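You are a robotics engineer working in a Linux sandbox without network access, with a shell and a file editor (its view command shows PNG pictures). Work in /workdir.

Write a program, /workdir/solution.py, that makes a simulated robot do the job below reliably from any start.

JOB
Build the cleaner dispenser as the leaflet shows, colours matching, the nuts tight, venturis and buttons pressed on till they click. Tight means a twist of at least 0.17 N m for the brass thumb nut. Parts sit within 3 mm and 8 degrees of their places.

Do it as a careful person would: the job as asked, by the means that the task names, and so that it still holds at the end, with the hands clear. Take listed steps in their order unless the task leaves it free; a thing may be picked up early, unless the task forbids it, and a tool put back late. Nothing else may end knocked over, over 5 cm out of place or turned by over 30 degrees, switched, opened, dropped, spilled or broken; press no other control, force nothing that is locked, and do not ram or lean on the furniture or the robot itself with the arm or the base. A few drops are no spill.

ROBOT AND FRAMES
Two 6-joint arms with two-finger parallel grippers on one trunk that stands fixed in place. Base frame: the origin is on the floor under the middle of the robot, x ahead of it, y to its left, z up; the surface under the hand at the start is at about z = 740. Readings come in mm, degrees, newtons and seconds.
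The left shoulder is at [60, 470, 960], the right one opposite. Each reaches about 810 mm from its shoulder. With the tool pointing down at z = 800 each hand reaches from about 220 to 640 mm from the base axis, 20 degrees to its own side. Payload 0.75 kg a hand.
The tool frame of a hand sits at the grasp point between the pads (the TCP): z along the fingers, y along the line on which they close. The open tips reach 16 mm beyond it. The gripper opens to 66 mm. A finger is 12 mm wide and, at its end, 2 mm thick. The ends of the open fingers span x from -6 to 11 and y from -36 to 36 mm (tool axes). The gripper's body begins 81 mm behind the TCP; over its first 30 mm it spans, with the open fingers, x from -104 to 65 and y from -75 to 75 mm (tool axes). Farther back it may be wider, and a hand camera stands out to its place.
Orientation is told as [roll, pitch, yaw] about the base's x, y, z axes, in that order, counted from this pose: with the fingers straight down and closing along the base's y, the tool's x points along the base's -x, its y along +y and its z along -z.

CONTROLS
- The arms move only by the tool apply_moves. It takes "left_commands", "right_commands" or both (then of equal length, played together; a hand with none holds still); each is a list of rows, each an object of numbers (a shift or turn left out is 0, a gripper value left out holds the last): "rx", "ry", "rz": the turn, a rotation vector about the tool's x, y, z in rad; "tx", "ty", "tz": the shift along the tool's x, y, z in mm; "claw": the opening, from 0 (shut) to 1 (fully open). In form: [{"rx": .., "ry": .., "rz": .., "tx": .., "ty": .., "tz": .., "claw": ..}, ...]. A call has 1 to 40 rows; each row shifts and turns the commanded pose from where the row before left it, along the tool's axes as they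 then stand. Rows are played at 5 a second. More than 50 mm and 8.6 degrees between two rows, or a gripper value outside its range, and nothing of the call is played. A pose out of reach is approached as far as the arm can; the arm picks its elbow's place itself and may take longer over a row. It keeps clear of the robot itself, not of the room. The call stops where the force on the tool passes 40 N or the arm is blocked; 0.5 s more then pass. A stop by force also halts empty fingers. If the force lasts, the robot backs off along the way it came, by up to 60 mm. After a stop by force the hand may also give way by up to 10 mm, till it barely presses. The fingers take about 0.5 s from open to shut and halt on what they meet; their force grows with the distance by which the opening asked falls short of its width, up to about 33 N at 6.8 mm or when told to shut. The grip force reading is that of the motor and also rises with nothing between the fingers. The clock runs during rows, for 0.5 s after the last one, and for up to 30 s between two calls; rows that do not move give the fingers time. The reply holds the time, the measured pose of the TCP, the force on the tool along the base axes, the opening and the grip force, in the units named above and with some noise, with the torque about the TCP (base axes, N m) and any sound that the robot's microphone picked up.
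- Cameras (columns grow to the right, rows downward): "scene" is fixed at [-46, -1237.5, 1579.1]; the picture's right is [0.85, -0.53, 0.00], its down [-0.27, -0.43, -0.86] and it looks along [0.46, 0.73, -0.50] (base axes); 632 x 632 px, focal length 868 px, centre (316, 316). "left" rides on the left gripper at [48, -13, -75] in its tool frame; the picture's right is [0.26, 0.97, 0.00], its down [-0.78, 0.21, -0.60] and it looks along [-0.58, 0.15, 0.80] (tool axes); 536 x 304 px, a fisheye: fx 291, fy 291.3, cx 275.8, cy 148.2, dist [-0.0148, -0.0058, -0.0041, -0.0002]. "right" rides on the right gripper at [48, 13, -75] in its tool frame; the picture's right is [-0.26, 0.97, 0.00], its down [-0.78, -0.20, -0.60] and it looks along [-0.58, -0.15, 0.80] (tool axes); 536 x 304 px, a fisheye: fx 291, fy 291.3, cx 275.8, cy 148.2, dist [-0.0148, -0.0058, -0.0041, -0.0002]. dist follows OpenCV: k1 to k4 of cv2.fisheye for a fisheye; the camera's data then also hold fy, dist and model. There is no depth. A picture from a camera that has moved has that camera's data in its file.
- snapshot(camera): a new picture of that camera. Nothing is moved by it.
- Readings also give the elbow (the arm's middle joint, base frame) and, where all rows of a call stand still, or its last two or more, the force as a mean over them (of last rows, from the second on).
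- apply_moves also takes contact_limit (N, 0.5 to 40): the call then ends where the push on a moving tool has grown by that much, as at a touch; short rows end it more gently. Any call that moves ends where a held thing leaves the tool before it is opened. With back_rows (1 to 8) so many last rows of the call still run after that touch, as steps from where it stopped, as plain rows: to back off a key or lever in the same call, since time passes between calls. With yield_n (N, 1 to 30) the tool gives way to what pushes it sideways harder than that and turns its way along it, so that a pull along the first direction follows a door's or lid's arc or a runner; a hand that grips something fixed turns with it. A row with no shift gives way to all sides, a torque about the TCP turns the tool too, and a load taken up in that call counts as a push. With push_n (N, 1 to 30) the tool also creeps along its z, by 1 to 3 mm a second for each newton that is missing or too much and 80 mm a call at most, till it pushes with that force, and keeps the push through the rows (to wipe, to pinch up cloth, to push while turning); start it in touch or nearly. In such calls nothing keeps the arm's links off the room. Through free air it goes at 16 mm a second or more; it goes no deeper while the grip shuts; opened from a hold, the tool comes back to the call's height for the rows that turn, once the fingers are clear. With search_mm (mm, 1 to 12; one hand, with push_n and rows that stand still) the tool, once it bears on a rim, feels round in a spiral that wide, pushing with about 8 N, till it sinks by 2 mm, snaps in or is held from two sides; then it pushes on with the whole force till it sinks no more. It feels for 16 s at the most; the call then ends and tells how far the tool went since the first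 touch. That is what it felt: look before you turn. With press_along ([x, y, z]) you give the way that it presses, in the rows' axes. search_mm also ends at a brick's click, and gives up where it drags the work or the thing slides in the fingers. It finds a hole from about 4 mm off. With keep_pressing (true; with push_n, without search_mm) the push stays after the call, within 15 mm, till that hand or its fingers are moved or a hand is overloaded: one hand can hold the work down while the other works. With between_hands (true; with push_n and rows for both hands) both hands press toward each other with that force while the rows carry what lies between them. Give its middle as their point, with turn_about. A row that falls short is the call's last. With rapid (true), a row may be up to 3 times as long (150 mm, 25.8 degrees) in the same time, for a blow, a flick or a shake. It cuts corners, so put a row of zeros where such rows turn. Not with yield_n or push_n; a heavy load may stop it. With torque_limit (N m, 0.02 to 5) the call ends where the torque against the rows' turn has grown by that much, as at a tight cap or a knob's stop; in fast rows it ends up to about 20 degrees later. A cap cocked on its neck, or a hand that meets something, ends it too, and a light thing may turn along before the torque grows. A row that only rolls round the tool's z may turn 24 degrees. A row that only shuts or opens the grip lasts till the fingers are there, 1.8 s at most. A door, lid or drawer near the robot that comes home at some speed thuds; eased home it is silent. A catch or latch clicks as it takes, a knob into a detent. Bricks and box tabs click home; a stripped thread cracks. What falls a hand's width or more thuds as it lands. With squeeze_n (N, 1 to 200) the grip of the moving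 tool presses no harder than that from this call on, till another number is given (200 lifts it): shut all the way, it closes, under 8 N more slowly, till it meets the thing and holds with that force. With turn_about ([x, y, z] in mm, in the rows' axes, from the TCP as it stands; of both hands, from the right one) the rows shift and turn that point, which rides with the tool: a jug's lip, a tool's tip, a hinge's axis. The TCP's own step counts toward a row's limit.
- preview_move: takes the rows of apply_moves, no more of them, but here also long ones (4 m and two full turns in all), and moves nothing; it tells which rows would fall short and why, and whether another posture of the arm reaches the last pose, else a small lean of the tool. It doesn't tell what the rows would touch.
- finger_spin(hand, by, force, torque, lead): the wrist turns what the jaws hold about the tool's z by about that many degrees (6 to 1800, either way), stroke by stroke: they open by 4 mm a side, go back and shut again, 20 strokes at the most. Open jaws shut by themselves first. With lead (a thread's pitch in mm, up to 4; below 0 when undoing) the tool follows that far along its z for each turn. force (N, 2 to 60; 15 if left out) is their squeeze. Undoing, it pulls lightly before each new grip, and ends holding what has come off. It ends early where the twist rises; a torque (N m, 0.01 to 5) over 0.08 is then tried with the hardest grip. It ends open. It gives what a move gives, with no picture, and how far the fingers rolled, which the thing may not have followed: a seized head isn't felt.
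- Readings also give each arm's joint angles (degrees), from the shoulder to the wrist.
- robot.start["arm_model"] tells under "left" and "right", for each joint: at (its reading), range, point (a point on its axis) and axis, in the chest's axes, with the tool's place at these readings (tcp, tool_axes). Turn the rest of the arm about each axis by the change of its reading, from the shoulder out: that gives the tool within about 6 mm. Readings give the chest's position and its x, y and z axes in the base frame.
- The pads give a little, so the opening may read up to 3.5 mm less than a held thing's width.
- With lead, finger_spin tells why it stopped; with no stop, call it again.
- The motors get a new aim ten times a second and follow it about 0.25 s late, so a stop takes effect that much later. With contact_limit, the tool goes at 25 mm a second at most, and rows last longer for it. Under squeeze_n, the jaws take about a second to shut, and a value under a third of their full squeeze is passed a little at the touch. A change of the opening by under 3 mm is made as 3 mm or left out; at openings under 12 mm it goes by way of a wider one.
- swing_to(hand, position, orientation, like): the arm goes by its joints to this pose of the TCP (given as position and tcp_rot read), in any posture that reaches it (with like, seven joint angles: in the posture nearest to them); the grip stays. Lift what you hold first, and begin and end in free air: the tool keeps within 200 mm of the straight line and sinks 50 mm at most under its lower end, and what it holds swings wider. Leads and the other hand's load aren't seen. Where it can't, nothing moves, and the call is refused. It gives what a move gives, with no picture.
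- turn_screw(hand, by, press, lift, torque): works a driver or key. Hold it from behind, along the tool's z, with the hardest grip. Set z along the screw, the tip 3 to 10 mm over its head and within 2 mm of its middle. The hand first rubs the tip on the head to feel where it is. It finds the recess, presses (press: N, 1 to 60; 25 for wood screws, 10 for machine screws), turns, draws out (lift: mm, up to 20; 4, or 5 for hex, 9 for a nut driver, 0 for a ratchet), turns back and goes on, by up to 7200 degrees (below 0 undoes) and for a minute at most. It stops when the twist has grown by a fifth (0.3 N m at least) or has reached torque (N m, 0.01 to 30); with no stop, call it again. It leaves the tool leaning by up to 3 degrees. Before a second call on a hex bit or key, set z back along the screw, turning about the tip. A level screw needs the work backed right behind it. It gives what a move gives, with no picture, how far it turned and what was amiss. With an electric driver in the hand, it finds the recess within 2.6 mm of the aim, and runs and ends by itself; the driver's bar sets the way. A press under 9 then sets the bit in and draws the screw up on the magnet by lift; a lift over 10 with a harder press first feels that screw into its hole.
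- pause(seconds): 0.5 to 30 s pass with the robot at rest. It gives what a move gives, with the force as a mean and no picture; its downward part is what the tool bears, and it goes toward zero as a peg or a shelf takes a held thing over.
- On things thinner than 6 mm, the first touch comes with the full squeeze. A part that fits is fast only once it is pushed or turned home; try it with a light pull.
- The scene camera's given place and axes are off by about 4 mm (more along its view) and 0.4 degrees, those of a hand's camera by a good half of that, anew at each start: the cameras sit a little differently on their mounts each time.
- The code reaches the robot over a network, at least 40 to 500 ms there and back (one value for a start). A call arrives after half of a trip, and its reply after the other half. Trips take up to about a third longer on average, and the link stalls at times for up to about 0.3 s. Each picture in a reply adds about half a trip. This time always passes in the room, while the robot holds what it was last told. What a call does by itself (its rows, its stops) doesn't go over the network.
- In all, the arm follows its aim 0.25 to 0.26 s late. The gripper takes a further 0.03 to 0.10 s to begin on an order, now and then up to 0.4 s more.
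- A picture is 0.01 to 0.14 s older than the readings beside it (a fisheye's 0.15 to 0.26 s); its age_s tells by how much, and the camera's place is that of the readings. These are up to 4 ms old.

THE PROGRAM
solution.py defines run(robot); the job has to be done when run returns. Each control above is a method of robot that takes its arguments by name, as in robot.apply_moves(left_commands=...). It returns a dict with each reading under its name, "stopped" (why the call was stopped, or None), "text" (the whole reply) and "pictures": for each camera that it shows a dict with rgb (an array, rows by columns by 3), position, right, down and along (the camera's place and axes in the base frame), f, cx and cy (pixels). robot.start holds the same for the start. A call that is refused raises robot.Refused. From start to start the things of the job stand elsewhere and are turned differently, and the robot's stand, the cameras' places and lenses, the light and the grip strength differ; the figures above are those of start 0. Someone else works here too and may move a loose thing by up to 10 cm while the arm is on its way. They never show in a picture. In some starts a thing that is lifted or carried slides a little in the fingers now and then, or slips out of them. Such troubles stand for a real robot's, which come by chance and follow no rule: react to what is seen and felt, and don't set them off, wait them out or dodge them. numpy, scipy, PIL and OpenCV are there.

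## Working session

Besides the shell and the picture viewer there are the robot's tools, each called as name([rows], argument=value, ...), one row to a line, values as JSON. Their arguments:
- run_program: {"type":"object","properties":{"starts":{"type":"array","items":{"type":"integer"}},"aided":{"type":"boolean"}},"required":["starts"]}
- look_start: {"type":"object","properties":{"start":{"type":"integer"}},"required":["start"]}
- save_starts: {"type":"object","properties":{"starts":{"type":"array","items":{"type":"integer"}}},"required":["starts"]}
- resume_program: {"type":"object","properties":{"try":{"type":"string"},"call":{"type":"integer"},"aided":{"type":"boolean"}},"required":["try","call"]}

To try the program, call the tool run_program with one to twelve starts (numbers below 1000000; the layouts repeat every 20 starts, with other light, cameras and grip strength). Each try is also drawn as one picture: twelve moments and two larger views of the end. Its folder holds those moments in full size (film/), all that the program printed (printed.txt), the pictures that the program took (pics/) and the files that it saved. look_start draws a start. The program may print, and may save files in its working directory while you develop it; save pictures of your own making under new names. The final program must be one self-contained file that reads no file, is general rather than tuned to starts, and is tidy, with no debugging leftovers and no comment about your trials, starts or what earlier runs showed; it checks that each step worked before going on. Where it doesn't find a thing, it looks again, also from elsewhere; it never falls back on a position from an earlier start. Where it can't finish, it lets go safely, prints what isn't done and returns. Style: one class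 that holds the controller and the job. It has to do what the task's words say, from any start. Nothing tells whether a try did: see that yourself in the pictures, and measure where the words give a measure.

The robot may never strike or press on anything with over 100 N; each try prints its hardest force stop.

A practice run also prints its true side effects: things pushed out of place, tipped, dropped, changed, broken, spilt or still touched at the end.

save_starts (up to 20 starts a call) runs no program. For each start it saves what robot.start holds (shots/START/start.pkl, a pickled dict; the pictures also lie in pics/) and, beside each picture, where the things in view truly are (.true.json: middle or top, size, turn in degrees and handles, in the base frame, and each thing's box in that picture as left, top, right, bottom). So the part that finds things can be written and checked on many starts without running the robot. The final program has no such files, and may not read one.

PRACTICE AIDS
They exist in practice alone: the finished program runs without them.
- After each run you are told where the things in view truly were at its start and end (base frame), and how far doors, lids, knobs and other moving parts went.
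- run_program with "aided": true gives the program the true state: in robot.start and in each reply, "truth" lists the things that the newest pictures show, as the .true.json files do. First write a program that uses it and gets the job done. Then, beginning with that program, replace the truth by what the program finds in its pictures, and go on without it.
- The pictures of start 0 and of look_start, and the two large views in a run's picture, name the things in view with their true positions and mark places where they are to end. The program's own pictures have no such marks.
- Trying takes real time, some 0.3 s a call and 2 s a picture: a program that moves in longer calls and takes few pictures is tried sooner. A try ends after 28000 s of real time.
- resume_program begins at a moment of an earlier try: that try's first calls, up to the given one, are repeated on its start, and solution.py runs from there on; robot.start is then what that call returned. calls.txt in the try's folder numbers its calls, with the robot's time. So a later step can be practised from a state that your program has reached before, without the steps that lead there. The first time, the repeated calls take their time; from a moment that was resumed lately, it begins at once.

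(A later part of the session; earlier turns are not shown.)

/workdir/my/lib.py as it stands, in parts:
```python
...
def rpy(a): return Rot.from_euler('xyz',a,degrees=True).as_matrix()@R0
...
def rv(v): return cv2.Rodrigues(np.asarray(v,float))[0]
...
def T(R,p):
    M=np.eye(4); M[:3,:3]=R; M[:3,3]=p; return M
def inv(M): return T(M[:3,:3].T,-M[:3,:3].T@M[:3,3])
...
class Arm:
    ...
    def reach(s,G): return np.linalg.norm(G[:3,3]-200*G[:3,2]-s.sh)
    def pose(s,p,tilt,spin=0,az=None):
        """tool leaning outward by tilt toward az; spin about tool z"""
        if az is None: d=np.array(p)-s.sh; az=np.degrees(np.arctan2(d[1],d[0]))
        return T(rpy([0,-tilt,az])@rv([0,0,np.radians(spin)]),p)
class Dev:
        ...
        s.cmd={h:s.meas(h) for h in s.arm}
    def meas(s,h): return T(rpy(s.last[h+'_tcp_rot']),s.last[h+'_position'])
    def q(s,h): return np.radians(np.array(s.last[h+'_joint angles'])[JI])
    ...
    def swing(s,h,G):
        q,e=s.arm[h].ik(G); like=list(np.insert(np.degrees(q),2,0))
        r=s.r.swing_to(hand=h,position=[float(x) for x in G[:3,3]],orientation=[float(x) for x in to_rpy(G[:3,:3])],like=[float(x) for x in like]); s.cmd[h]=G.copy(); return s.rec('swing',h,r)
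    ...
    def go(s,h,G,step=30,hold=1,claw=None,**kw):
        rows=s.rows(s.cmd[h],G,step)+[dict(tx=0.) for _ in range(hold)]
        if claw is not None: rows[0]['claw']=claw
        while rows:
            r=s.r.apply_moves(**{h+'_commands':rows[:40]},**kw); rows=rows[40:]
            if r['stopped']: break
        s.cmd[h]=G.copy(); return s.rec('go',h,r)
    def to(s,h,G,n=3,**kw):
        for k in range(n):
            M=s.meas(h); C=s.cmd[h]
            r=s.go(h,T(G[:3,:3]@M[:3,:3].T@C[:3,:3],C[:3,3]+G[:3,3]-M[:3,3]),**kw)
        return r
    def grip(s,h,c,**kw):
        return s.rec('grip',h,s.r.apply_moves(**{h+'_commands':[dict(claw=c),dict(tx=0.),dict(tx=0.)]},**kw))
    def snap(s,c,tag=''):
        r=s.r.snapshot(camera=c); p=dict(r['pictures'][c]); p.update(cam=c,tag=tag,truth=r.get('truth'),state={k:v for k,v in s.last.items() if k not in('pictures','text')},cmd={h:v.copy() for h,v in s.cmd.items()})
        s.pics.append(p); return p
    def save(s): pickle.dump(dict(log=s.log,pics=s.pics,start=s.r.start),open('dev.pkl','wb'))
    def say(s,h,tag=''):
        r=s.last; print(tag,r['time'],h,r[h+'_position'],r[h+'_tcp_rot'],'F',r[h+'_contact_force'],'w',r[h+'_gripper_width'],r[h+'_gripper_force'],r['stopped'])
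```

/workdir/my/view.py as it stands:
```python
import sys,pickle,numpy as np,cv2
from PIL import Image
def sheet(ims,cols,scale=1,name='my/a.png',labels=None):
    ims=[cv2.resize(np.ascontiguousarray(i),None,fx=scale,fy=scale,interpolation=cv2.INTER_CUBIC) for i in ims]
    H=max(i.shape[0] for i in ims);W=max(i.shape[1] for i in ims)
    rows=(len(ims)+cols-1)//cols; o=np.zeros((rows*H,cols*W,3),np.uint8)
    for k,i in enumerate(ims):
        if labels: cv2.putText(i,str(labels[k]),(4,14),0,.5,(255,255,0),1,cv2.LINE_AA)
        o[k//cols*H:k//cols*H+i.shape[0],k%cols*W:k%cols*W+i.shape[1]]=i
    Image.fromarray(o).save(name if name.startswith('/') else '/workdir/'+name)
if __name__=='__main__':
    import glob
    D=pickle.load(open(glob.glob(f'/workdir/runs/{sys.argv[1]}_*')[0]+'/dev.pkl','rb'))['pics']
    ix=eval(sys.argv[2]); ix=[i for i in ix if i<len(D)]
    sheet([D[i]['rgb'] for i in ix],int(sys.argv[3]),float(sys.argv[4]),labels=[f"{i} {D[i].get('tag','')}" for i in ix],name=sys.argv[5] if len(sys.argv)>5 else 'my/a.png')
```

View /workdir/my/a.png

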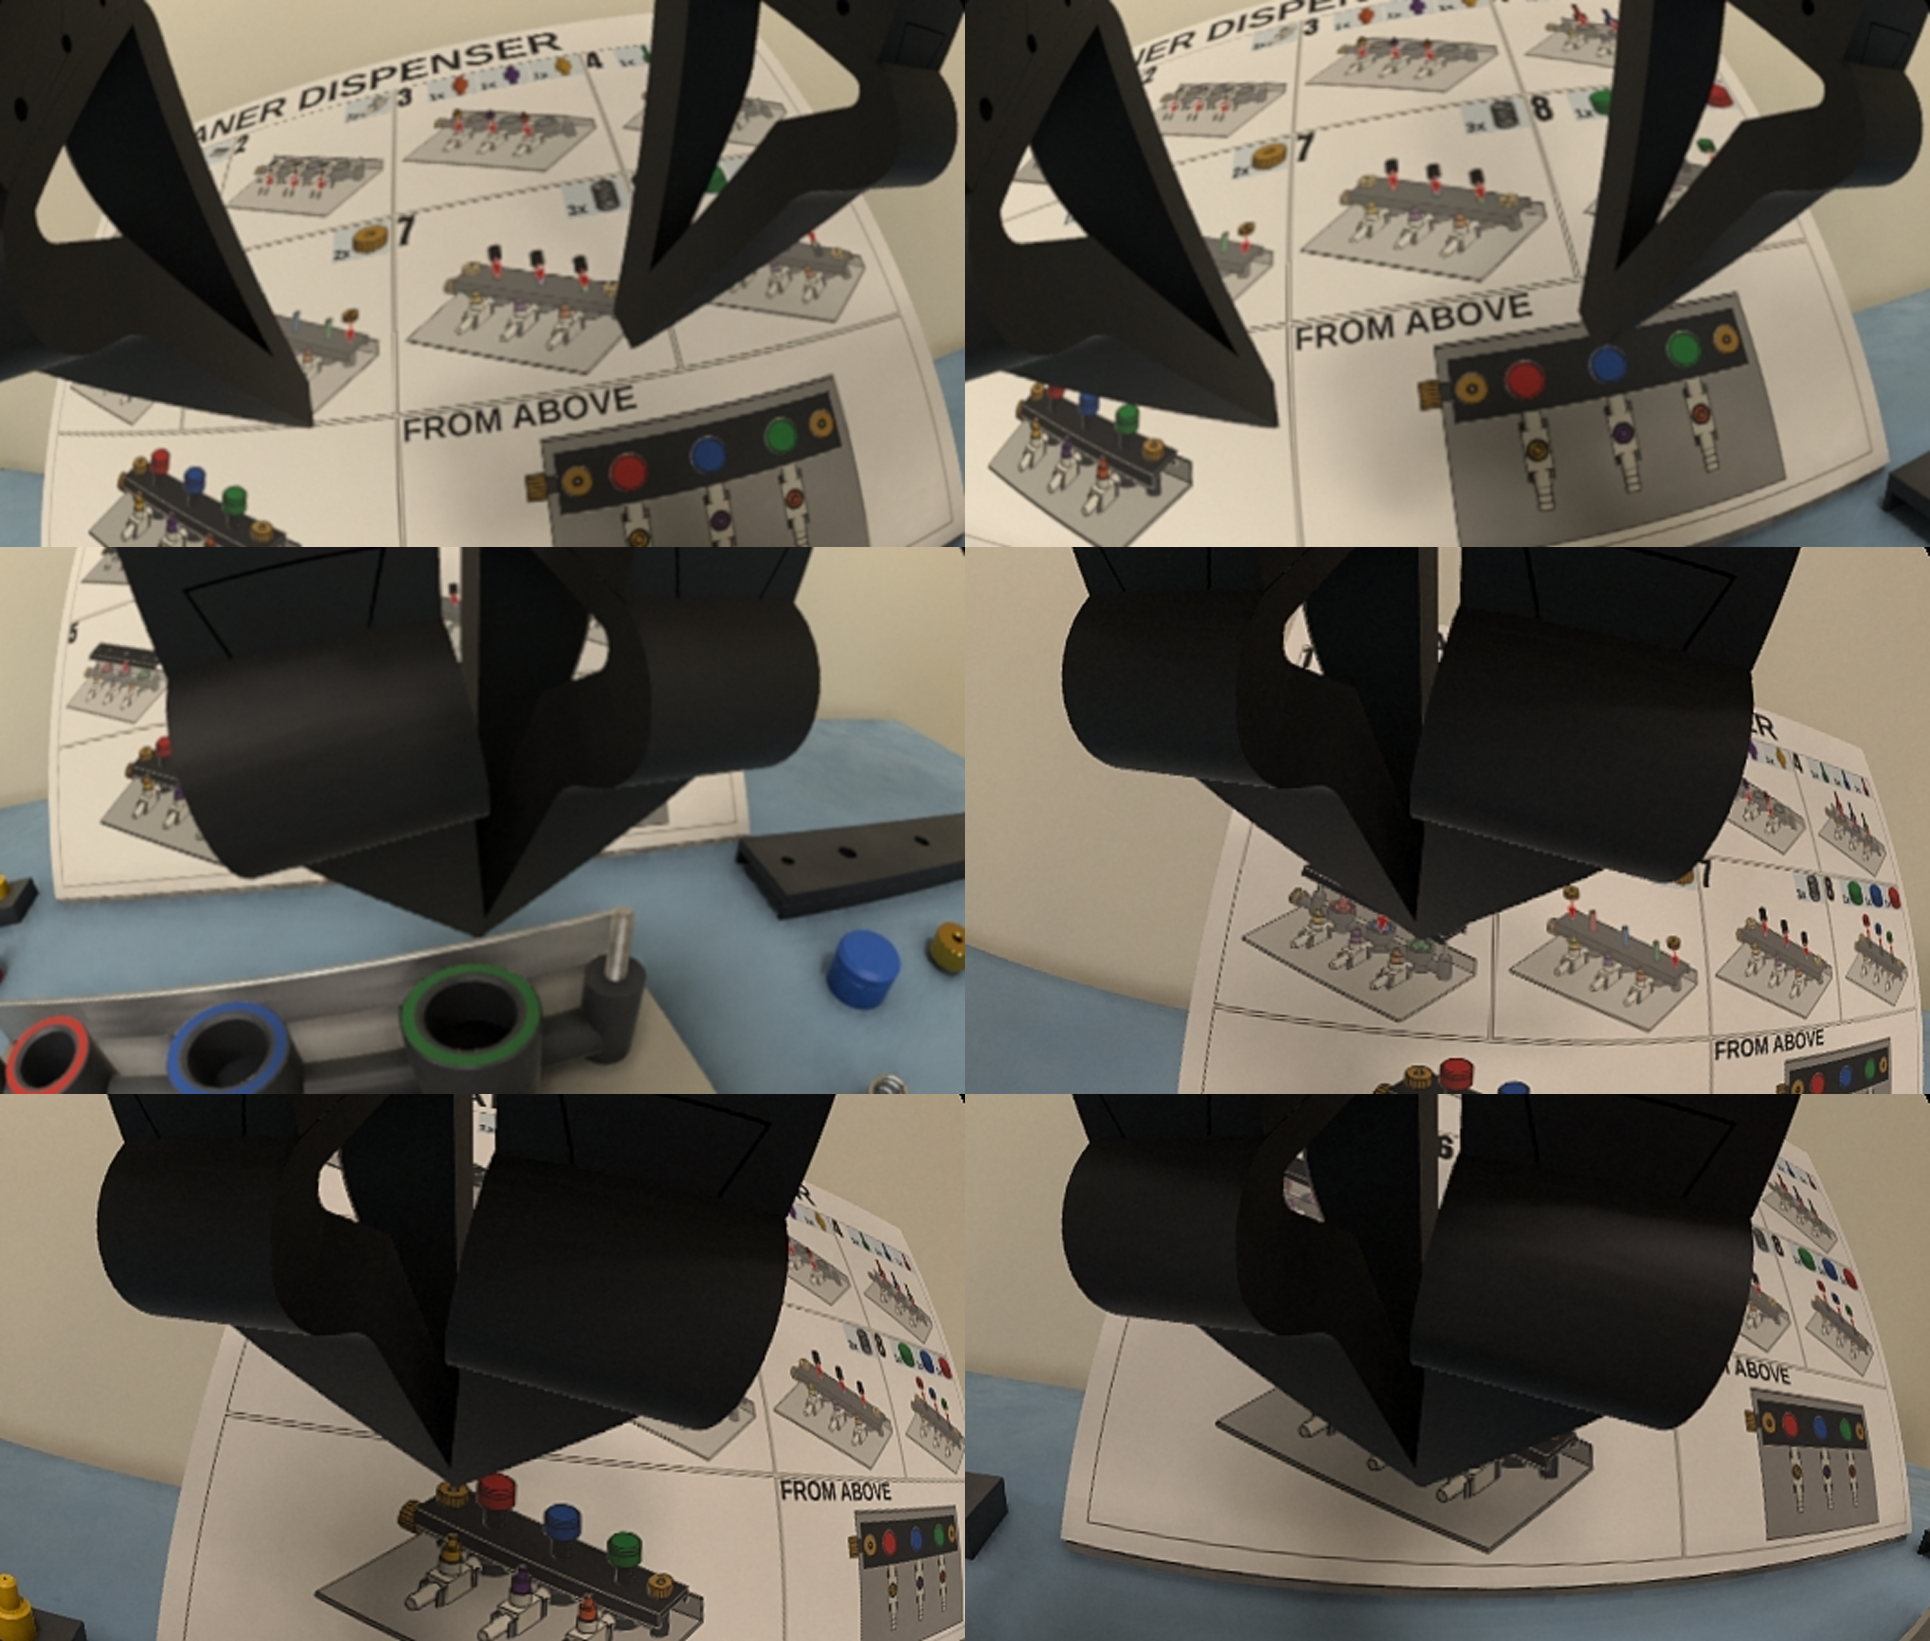

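```bash
cd /workdir; cat > solution.py <<'E'
import sys; sys.path.insert(0,'/workdir/my')
from lib import *
def run(robot):
    d=Dev(robot)
    R=d.arm['right']; L=d.arm['left']
    d.swing('right',R.pose([400,-120,950],0,az=0)); 
    G=R.pose([585,-75,850],30,0,8); d.go('right',G); d.to('right',G); d.say('right'); d.snap('right')
    G=R.pose([590,-72,810],30,0,8); d.to('right',G); d.say('right'); d.snap('right')
    G=R.pose([590,-72,785],30,0,8); d.to('right',G,n=2,contact_limit=15); d.say('right'); d.snap('right')
    d.grip('right',0.0); d.say('right'); d.snap('right')
    for k in range(5):
        C=d.cmd['right'].copy(); C[:3,3]+=[-8,0,0]; d.go('right',C); d.say('right')
    d.snap('right'); d.snap('scene')
    for k in range(5):
        C=d.cmd['right'].copy(); C[:3,3]+=[0,0,8]; d.go('right',C); d.say('right')
    d.snap('right'); d.snap('scene')
    for k in range(5):
        C=d.cmd['right'].copy(); C[:3,3]+=[0,0,-8]; d.go('right',C); d.say('right')
    d.grip('right',1.0)
    C=d.cmd['right'].copy(); C[:3,3]+=[-50,-50,100]; d.go('right',C); d.say('right')
    d.save()
E
```

```text
(no output)
```

run_program(starts=[2], aided=true)

```text
start 2: the program ran to its end; ended at 35 s after 36 calls; force stops 0; side effects: none; picture: runs/006_start2/film.png
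truly, at the start (base frame, mm): dispenser chassis middle [536.0, -5.0, 771.0], turned -82.0 degrees; red piston middle [642.0, 192.0, 770.0], turned 104.0 degrees; yellow metering tip middle [713.0, 230.0, 758.0], turned 102.0 degrees; return spring middle [527.0, -314.0, 751.0], turned 80.0 degrees; blue piston middle [537.0, 278.0, 770.0], turned 98.0 degrees; purple metering tip middle [697.0, 308.0, 758.0], turned 102.0 degrees; return spring middle [539.0, -192.0, 751.0], turned 102.0 degrees; green piston middle [536.0, 180.0, 770.0], turned 72.0 degrees; orange metering tip middle [705.0, 269.0, 758.0], turned 102.0 degrees; return spring middle [381.0, -267.0, 751.0], turned 109.0 degrees; valve cover middle [666.0, -344.0, 747.0], turned -93.0 degrees; venturi middle [422.0, 204.0, 756.0], turned -74.0 degrees; red push button middle [526.0, -405.0, 749.0], turned 90.0 degrees; venturi middle [374.0, 147.0, 756.0], turned -101.0 degrees; blue push button middle [599.0, -231.0, 749.0], turned 84.0 degrees; venturi middle [401.0, 294.0, 756.0], turned -111.0 degrees
truly, at the end (base frame, mm): dispenser chassis middle [513.0, -5.0, 771.0], turned -90.0 degrees; red piston middle [642.0, 192.0, 770.0], turned 104.0 degrees; yellow metering tip middle [713.0, 230.0, 758.0], turned 102.0 degrees; return spring middle [527.0, -314.0, 751.0], turned 80.0 degrees; blue piston middle [537.0, 278.0, 770.0], turned 98.0 degrees; purple metering tip middle [697.0, 308.0, 758.0], turned 102.0 degrees; return spring middle [539.0, -192.0, 751.0], turned 102.0 degrees; green piston middle [536.0, 180.0, 770.0], turned 72.0 degrees; orange metering tip middle [705.0, 269.0, 758.0], turned 102.0 degrees; valve cover middle [666.0, -344.0, 747.0], turned -93.0 degrees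; venturi middle [422.0, 204.0, 756.0], turned -74.0 degrees; red push button middle [526.0, -405.0, 749.0], turned 90.0 degrees; venturi middle [374.0, 147.0, 756.0], turned -101.0 degrees; blue push button middle [599.0, -231.0, 749.0], turned 84.0 degrees; venturi middle [401.0, 294.0, 756.0], turned -111.0 degrees; green push button middle [477.0, -204.0, 749.0], turned 85.0 degrees
 6.5 right [586.1, -76.0, 849.6] [-0.1, -29.8, 7.9] F [0.0, 0.1, -2.9] w 66.0 0.0 None
 10.1 right [590.1, -73.0, 809.1] [-0.2, -29.9, 7.6] F [-10.2, -10.2, 0.9] w 66.0 0.1 None
 13.3 right [589.9, -70.1, 786.1] [0.4, -30.1, 8.2] F [-2.5, -1.2, 1.8] w 66.0 0.0 None
 14.9 right [593.6, -77.8, 784.7] [-0.2, -29.9, 7.8] F [-3.8, -5.5, 4.6] w 38.0 32.9 None
 16.1 right [592.9, -78.6, 784.6] [0.4, -30.9, 7.2] F [15.5, 10.6, 0.8] w 38.0 33.1 None
 17.2 right [586.8, -81.6, 784.1] [1.0, -30.8, 6.0] F [13.9, 7.6, 0.5] w 38.0 32.6 None
 18.2 right [581.2, -83.6, 783.2] [0.8, -30.7, 5.9] F [16.1, 8.0, 0.5] w 38.0 32.8 None
 19.3 right [573.6, -86.4, 783.2] [0.6, -30.7, 5.9] F [12.0, 6.0, 0.3] w 37.8 32.4 None
 20.4 right [567.4, -88.3, 783.1] [0.4, -30.6, 5.9] F [14.3, 7.0, -0.9] w 37.8 31.6 None
 21.8 right [563.8, -88.3, 783.0] [0.1, -29.9, 5.7] F [12.7, 5.7, -3.4] w 37.7 32.4 None
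 22.9 right [560.3, -88.7, 783.1] [-0.2, -29.0, 5.7] F [11.7, 6.7, -6.3] w 37.7 32.7 None
 23.9 right [556.4, -89.5, 783.2] [-0.8, -28.2, 6.0] F [11.8, 7.9, -8.5] w 37.7 32.7 None
 24.9 right [552.9, -89.4, 784.3] [-1.5, -27.4, 6.6] F [10.8, 7.0, -10.6] w 37.8 32.9 None
 26.0 right [550.2, -89.6, 787.1] [-1.9, -27.0, 7.1] F [9.7, 6.6, -11.9] w 37.6 32.6 None
 27.4 right [550.4, -89.4, 787.0] [-1.9, -27.1, 7.3] F [9.0, 5.2, -9.6] w 37.6 31.9 None
 28.4 right [551.6, -88.6, 786.8] [-1.9, -27.7, 7.7] F [4.3, -0.3, -6.4] w 37.6 31.1 None
 29.5 right [553.0, -87.8, 786.7] [-1.6, -28.2, 7.8] F [1.4, -3.4, -2.6] w 37.6 32.3 None
 30.5 right [553.8, -87.0, 784.0] [-1.2, -28.6, 7.3] F [-1.5, -6.2, 1.0] w 37.7 32.3 None
 31.5 right [554.9, -86.4, 783.8] [-1.2, -29.0, 7.4] F [-7.0, -9.1, 7.6] w 37.7 32.4 None
 34.8 right [501.3, -120.6, 876.2] [-0.4, -29.1, 8.3] F [7.1, 7.2, -2.2] w 65.7 0.0 None
```

```bash
cd /workdir; python3 my/view.py 006 "range(0,9)" 4 0.9 my/a.png
```

```text
(no output)
```

View /workdir/my/a.png

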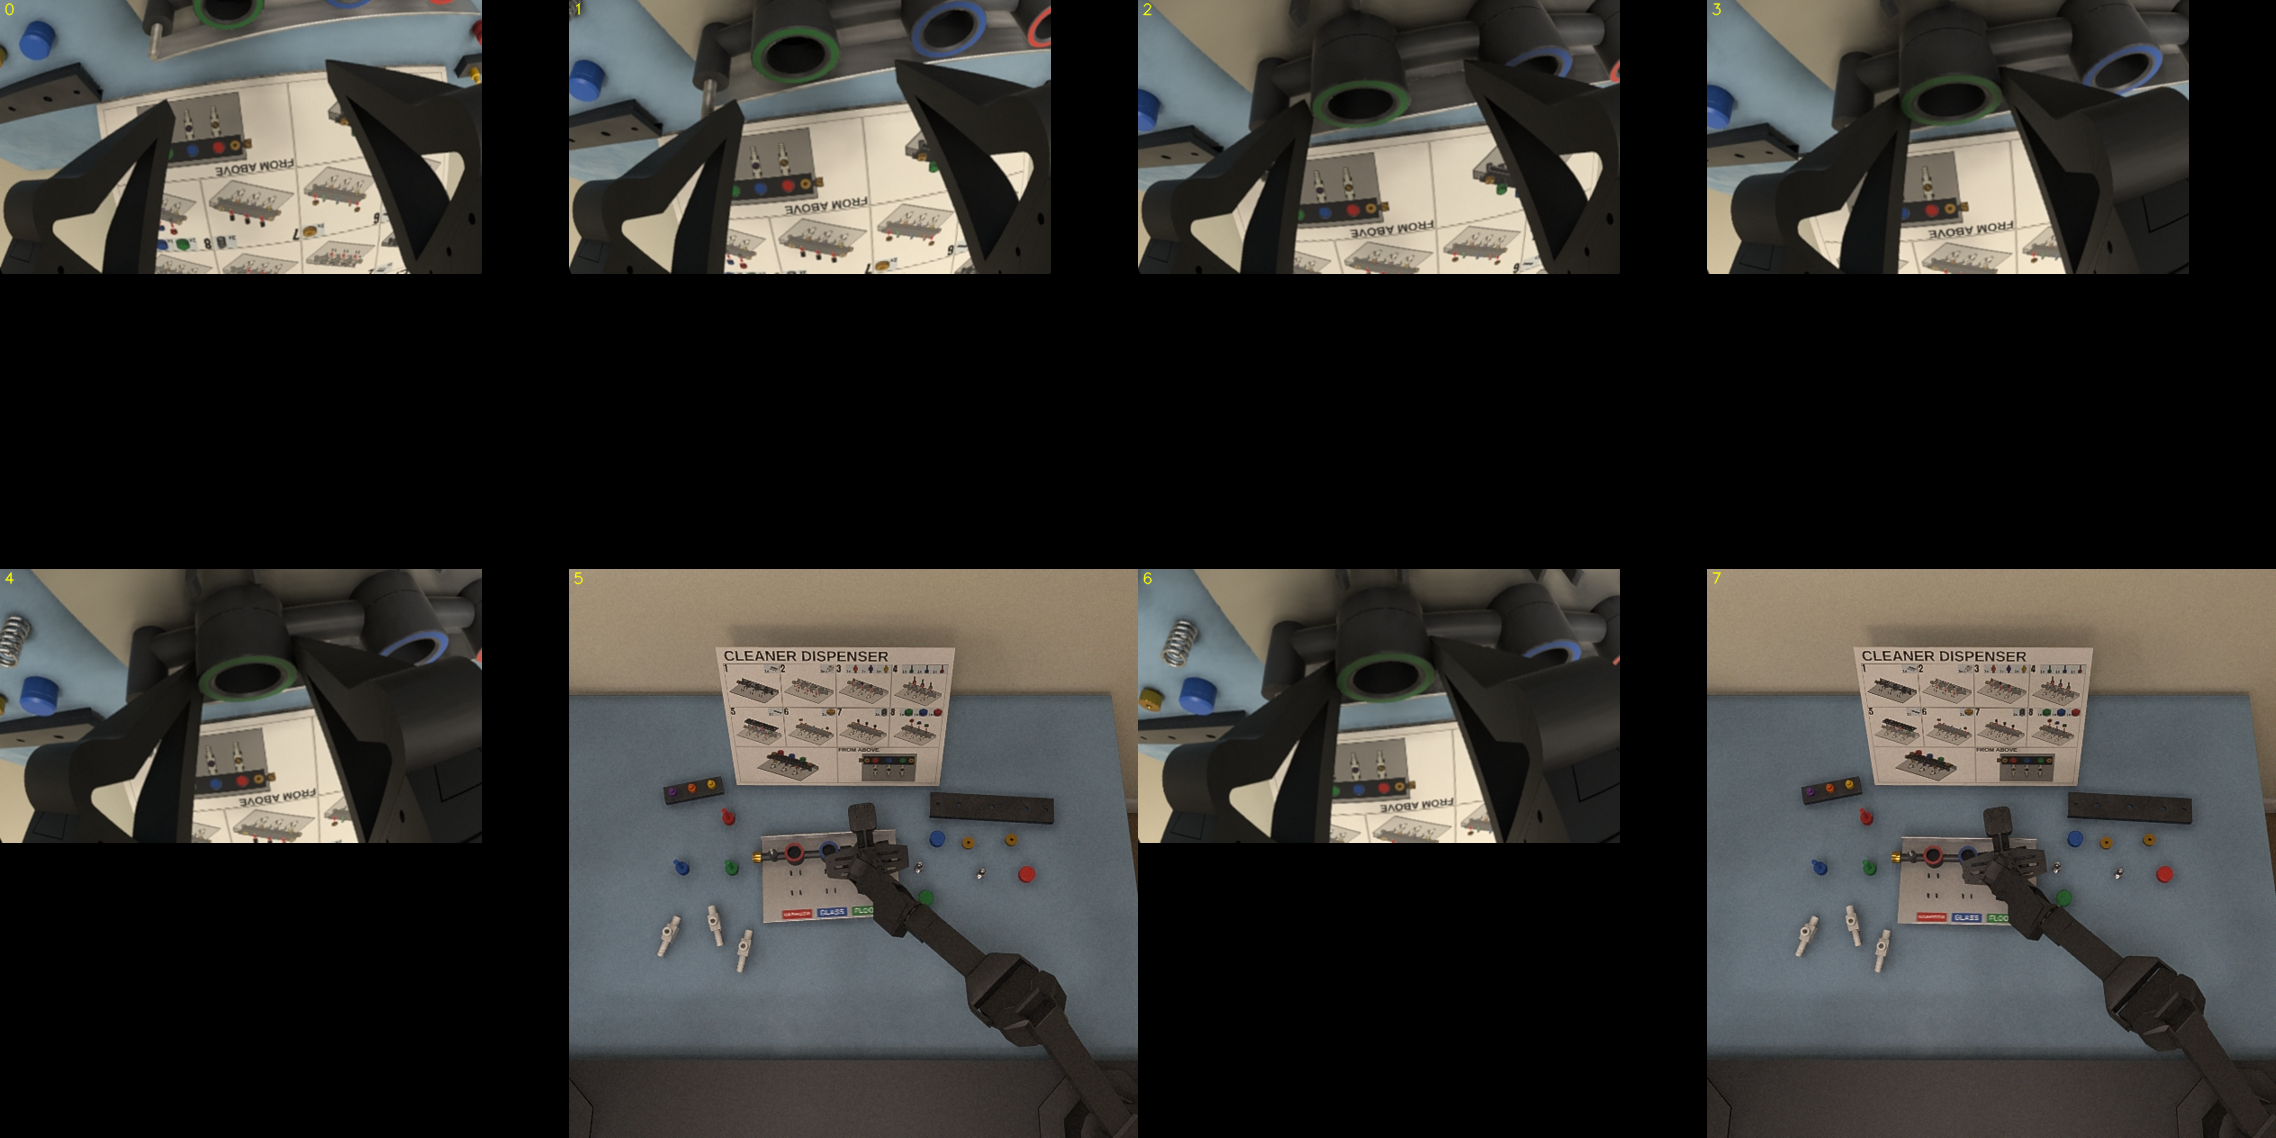

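```bash
cd /workdir; cat > solution.py <<'E'
import sys; sys.path.insert(0,'/workdir/my')
from lib import *
def run(robot):
    d=Dev(robot); rng=np.random.default_rng(0)
    R=d.arm['right']; L=d.arm['left']
    d.swing('right',R.pose([400,-120,950],0,az=0)); 
    G=R.pose([583,-10,850],36,0,30); print(R.reach(G)); d.go('right',G); d.to('right',G,n=2); d.say('right')
    G=R.pose([585,-12,810],36,0,30); d.to('right',G,n=2); d.say('right'); d.snap('right')
    G=R.pose([585,-12,785],36,0,30); d.to('right',G,n=2); d.say('right'); d.snap('right')
    d.grip('right',0.0); d.say('right'); d.snap('right')
    G0=d.meas('right')
    for k in range(1,6):
        G=G0.copy(); G[:3,3]+=np.array([-215,-15,0])*k/5; d.to('right',G,n=1,step=10); d.say('right')
    d.snap('right'); d.snap('scene')
    d.grip('right',1.0)
    C=d.cmd['right'].copy(); C[:3,3]+=[-30,-30,100]; d.go('right',C); d.say('right')
    for h,sg in(('right',-1),('left',1)):
        A=d.arm[h]
        if h=='left': d.swing('left',L.pose([300,300,950],0,az=0))
        n=0
        while n<30:
            az=rng.uniform(-50,50)-sg*20; tilt=rng.uniform(-10,25); roll=rng.uniform(-10,10)
            Rm=rpy([roll,-tilt,az]); dist=rng.uniform(130,280)
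            al=Rm@np.array([-0.58,sg*0.15,0.80])+0.25*Rm@np.array([0.78,-sg*.2,0.6]); al/=np.linalg.norm(al)
            tgt=np.array([340,-20,760])+rng.uniform(-1,1,3)*[40,80,0]
            p=tgt-al*dist-Rm@np.array([48,-sg*13,-75]); G=T(Rm,p)
            if A.reach(G)>585 or p[2]<850 or p[0]<200: continue
            n+=1; d.go(h,G,hold=2); d.snap(h,'cal')
            if d.last['stopped']: d.say(h)
        d.go(h,A.pose([300,sg*450,950],0,az=0))
    d.snap('scene')
    d.save()
E
```

```text
(no output)
```

run_program(starts=[2], aided=true)

```text
start 2: the program ran to its end; ended at 185 s after 145 calls; force stops 0; side effects: none; picture: runs/007_start2/film.png
truly, at the start (base frame, mm): dispenser chassis middle [536.0, -5.0, 771.0], turned -82.0 degrees; red piston middle [642.0, 192.0, 770.0], turned 104.0 degrees; yellow metering tip middle [713.0, 230.0, 758.0], turned 102.0 degrees; return spring middle [527.0, -314.0, 751.0], turned 80.0 degrees; blue piston middle [537.0, 278.0, 770.0], turned 98.0 degrees; purple metering tip middle [697.0, 308.0, 758.0], turned 102.0 degrees; return spring middle [539.0, -192.0, 751.0], turned 102.0 degrees; green piston middle [536.0, 180.0, 770.0], turned 72.0 degrees; orange metering tip middle [705.0, 269.0, 758.0], turned 102.0 degrees; return spring middle [381.0, -267.0, 751.0], turned 109.0 degrees; valve cover middle [666.0, -344.0, 747.0], turned -93.0 degrees; venturi middle [422.0, 204.0, 756.0], turned -74.0 degrees; red push button middle [526.0, -405.0, 749.0], turned 90.0 degrees; venturi middle [374.0, 147.0, 756.0], turned -101.0 degrees; blue push button middle [599.0, -231.0, 749.0], turned 84.0 degrees; venturi middle [401.0, 294.0, 756.0], turned -111.0 degrees
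truly, at the end (base frame, mm): dispenser chassis middle [497.0, -21.0, 771.0], turned -83.0 degrees; red piston middle [642.0, 192.0, 770.0], turned 104.0 degrees; yellow metering tip middle [713.0, 230.0, 758.0], turned 102.0 degrees; return spring middle [527.0, -314.0, 751.0], turned 80.0 degrees; blue piston middle [537.0, 278.0, 770.0], turned 98.0 degrees; purple metering tip middle [697.0, 308.0, 758.0], turned 102.0 degrees; return spring middle [539.0, -192.0, 751.0], turned 102.0 degrees; green piston middle [536.0, 180.0, 770.0], turned 72.0 degrees; orange metering tip middle [705.0, 269.0, 758.0], turned 102.0 degrees; return spring middle [381.0, -267.0, 751.0], turned 109.0 degrees; valve cover middle [666.0, -344.0, 747.0], turned -93.0 degrees; venturi middle [422.0, 204.0, 756.0], turned -74.0 degrees; red push button middle [526.0, -405.0, 749.0], turned 90.0 degrees; venturi middle [374.0, 147.0, 756.0], turned -101.0 degrees; blue push button middle [599.0, -231.0, 749.0], turned 84.0 degrees; venturi middle [401.0, 294.0, 756.0], turned -111.0 degrees
584.0081137359157
 5.8 right [584.5, -9.4, 848.8] [0.0, -36.1, 30.1] F [2.5, 3.2, 0.2] w 66.0 0.0 None
 8.1 right [585.0, -12.0, 810.0] [0.1, -36.1, 30.0] F [1.0, 0.6, 2.0] w 66.0 0.2 None
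 10.3 right [584.8, -13.5, 782.8] [-0.1, -35.8, 29.7] F [-7.9, -7.1, 2.3] w 66.0 0.1 None
 12.0 right [584.8, -11.8, 783.2] [0.3, -36.2, 29.4] F [-7.8, -5.8, 3.4] w 37.6 33.1 None
 14.2 right [560.4, -29.6, 782.8] [0.7, -37.1, 26.9] F [15.0, 9.2, -0.6] w 37.6 33.4 None
 16.8 right [505.3, -29.3, 778.6] [-1.4, -34.9, 29.9] F [-0.3, 0.8, 0.3] w 0.0 25.6 stopped in row 8 (right hand): the held thing left the tool; the commanded pose is now the measured one
 18.8 right [457.2, -20.7, 775.6] [-0.8, -35.5, 30.1] F [5.8, 7.8, -4.1] w 0.0 25.5 None
 20.6 right [414.4, -21.4, 785.7] [0.4, -36.5, 29.2] F [4.4, 5.9, -4.2] w 0.0 25.8 None
 22.5 right [371.4, -25.6, 786.1] [0.4, -36.7, 29.2] F [3.5, 4.2, -3.9] w 0.0 25.6 None
 26.1 right [340.7, -50.0, 889.3] [0.8, -37.0, 29.1] F [2.9, 6.0, -3.9] w 65.7 0.2 None
```

```bash
cd /workdir; python3 my/view.py 007 "[1,2,3,5,6,7,8,9,10,36,37,38]" 3 1 my/a.png
```

```text
(no output)
```

View /workdir/my/a.png

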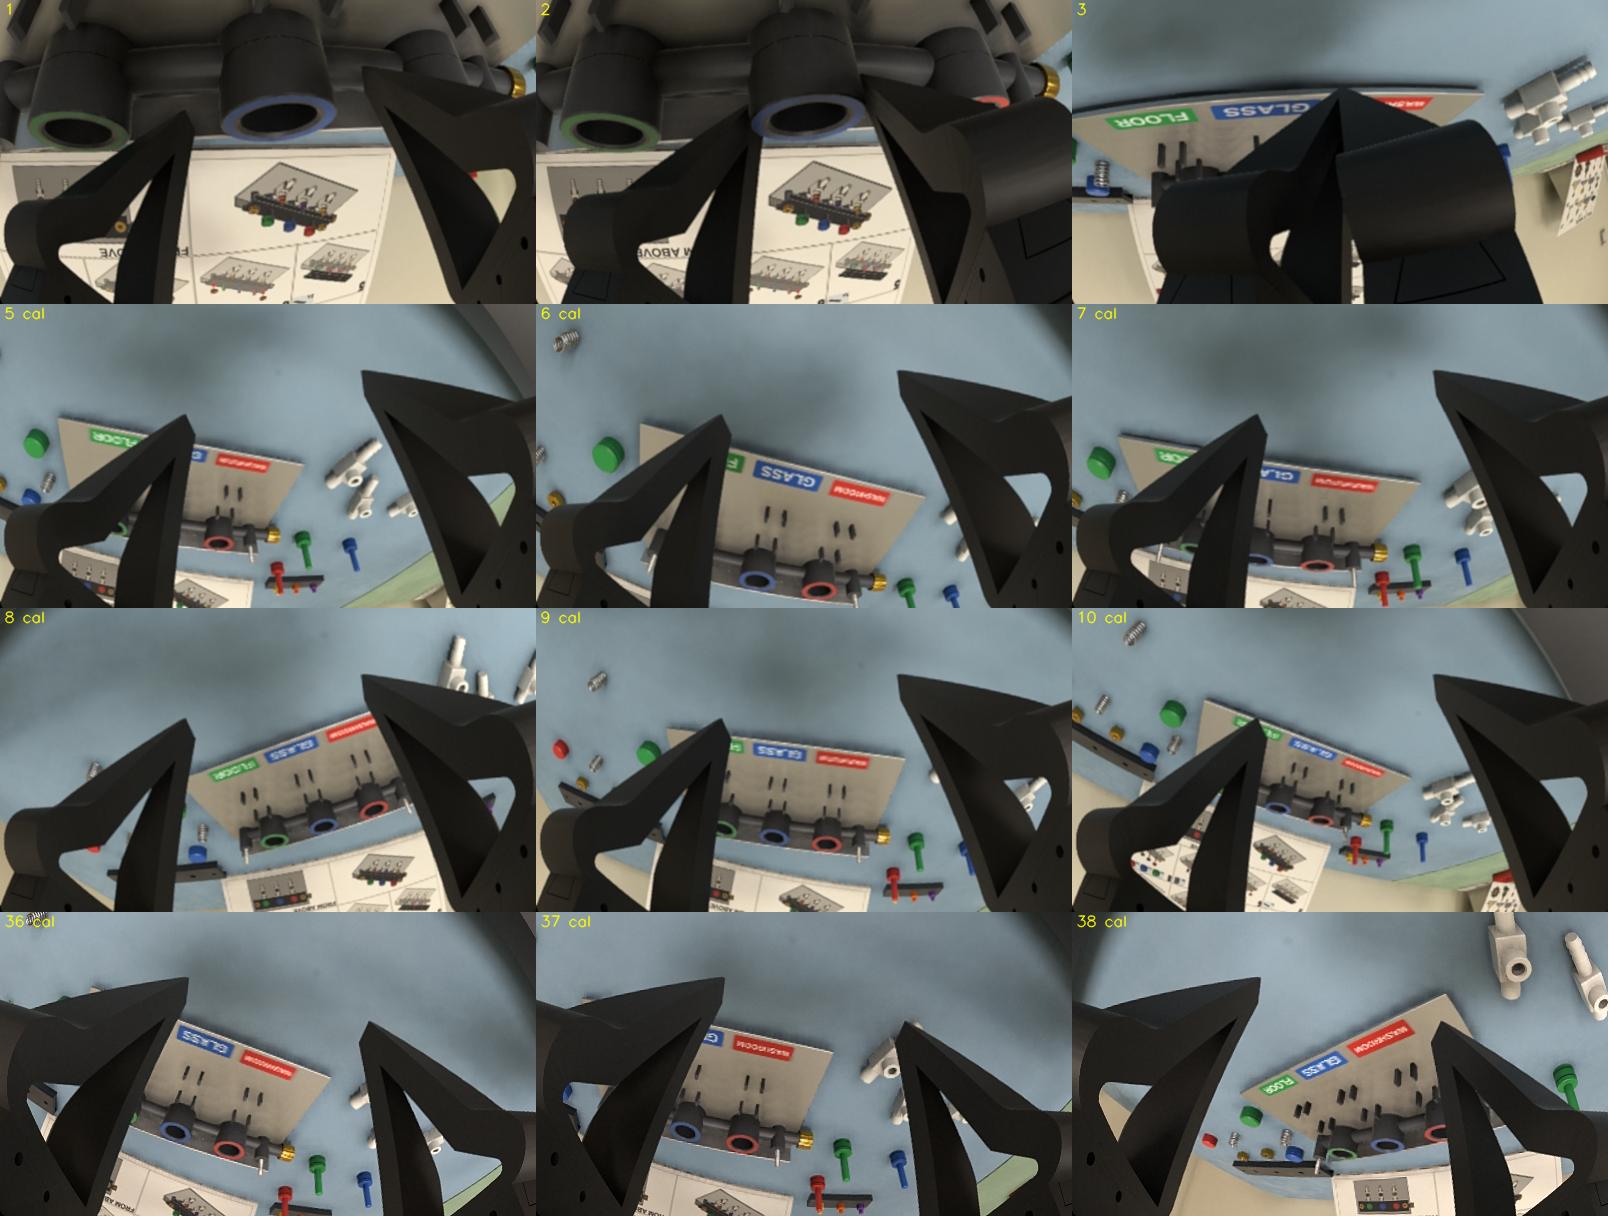

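```bash
cd /workdir; cat > my/cam.py <<'E'
import numpy as np, cv2
from lib import *
class Cam:
    def __init__(s,p):
        s.rgb=p['rgb']; s.f=np.array([p['f'],p.get('fy',p['f'])]); s.c=np.array([p['cx'],p['cy']])-.5
        s.k=p.get('dist'); s.size=np.array(s.rgb.shape[1::-1])
        s.read=T(Rot.from_matrix(np.array([p['right'],p['down'],p['along']]).T).as_matrix(),p['position'])
        if s.k is not None:
            s.th=np.linspace(0,1.5,600); s.thd=s.th*(1+sum(k*s.th**(2*i+2) for i,k in enumerate(s.k)))
    def proj(s,X):
        X=np.asarray(X,float)
        if s.k is None: return X[...,:2]/np.maximum(X[...,2:],1e-6)*s.f+s.c
        r=np.hypot(X[...,0],X[...,1])+1e-9; t=np.minimum(np.arctan2(r,X[...,2]),1.5); t2=t*t
        td=t*(1+t2*(s.k[0]+t2*(s.k[1]+t2*(s.k[2]+t2*s.k[3]))))
        return X[...,:2]*(td/r)[...,None]*s.f+s.c
    def rays(s,uv):
        m=(np.asarray(uv,float)-s.c)/s.f; r=np.hypot(m[...,0],m[...,1])+1e-9
        t=np.arctan(r) if s.k is None else np.interp(r,s.thd,s.th)
        return np.concatenate([m*(np.sin(t)/r)[...,None],np.cos(t)[...,None]],-1)
def ap(M,X): return np.asarray(X,float)@M[:3,:3].T+M[:3,3]
def planar(x,y,yaw,z=740): return T(rv([0,0,np.radians(yaw)]),[x,y,z])
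def rectify(c,C,M,z,xr,yr,res=4):
    xs=np.arange(xr[0],xr[1],1/res); ys=np.arange(yr[1],yr[0],-1/res)
    X,Y=np.meshgrid(xs,ys); P=np.stack([X,Y,X*0+z],-1)
    uv=c.proj(ap(inv(C)@M,P)).astype(np.float32)
    im=cv2.remap(c.rgb,uv[...,0],uv[...,1],cv2.INTER_CUBIC)
    for x in range(int(np.ceil(xr[0]/20))*20,xr[1],20):
        u=int((x-xr[0])*res); im[::4,u]=255; cv2.putText(im,str(x),(u+2,12),0,.4,(255,255,0),1)
    for y in range(int(np.ceil(yr[0]/20))*20,yr[1],20):
        v=int((yr[1]-y)*res)
        if v<len(im): im[v,::4]=255; cv2.putText(im,str(y),(2,v-2),0,.4,(255,255,0),1)
    return im
E
python3 - <<'E'
import sys; sys.path.insert(0,'my')
from cam import *; from view import sheet
D=pickle.load(open('runs/007_start2/dev.pkl','rb'))['pics']
c=Cam(D[-1]); M=planar(497,-21,-83)
ims=[rectify(c,c.read,M,z,(-160,160),(-100,100),3) for z in (2,40)]
sheet(ims,2)
E
python3 my/view.py 004 "[6,7,4,19]" 2 1.7 my/b.png
```

```text
(no output)
```

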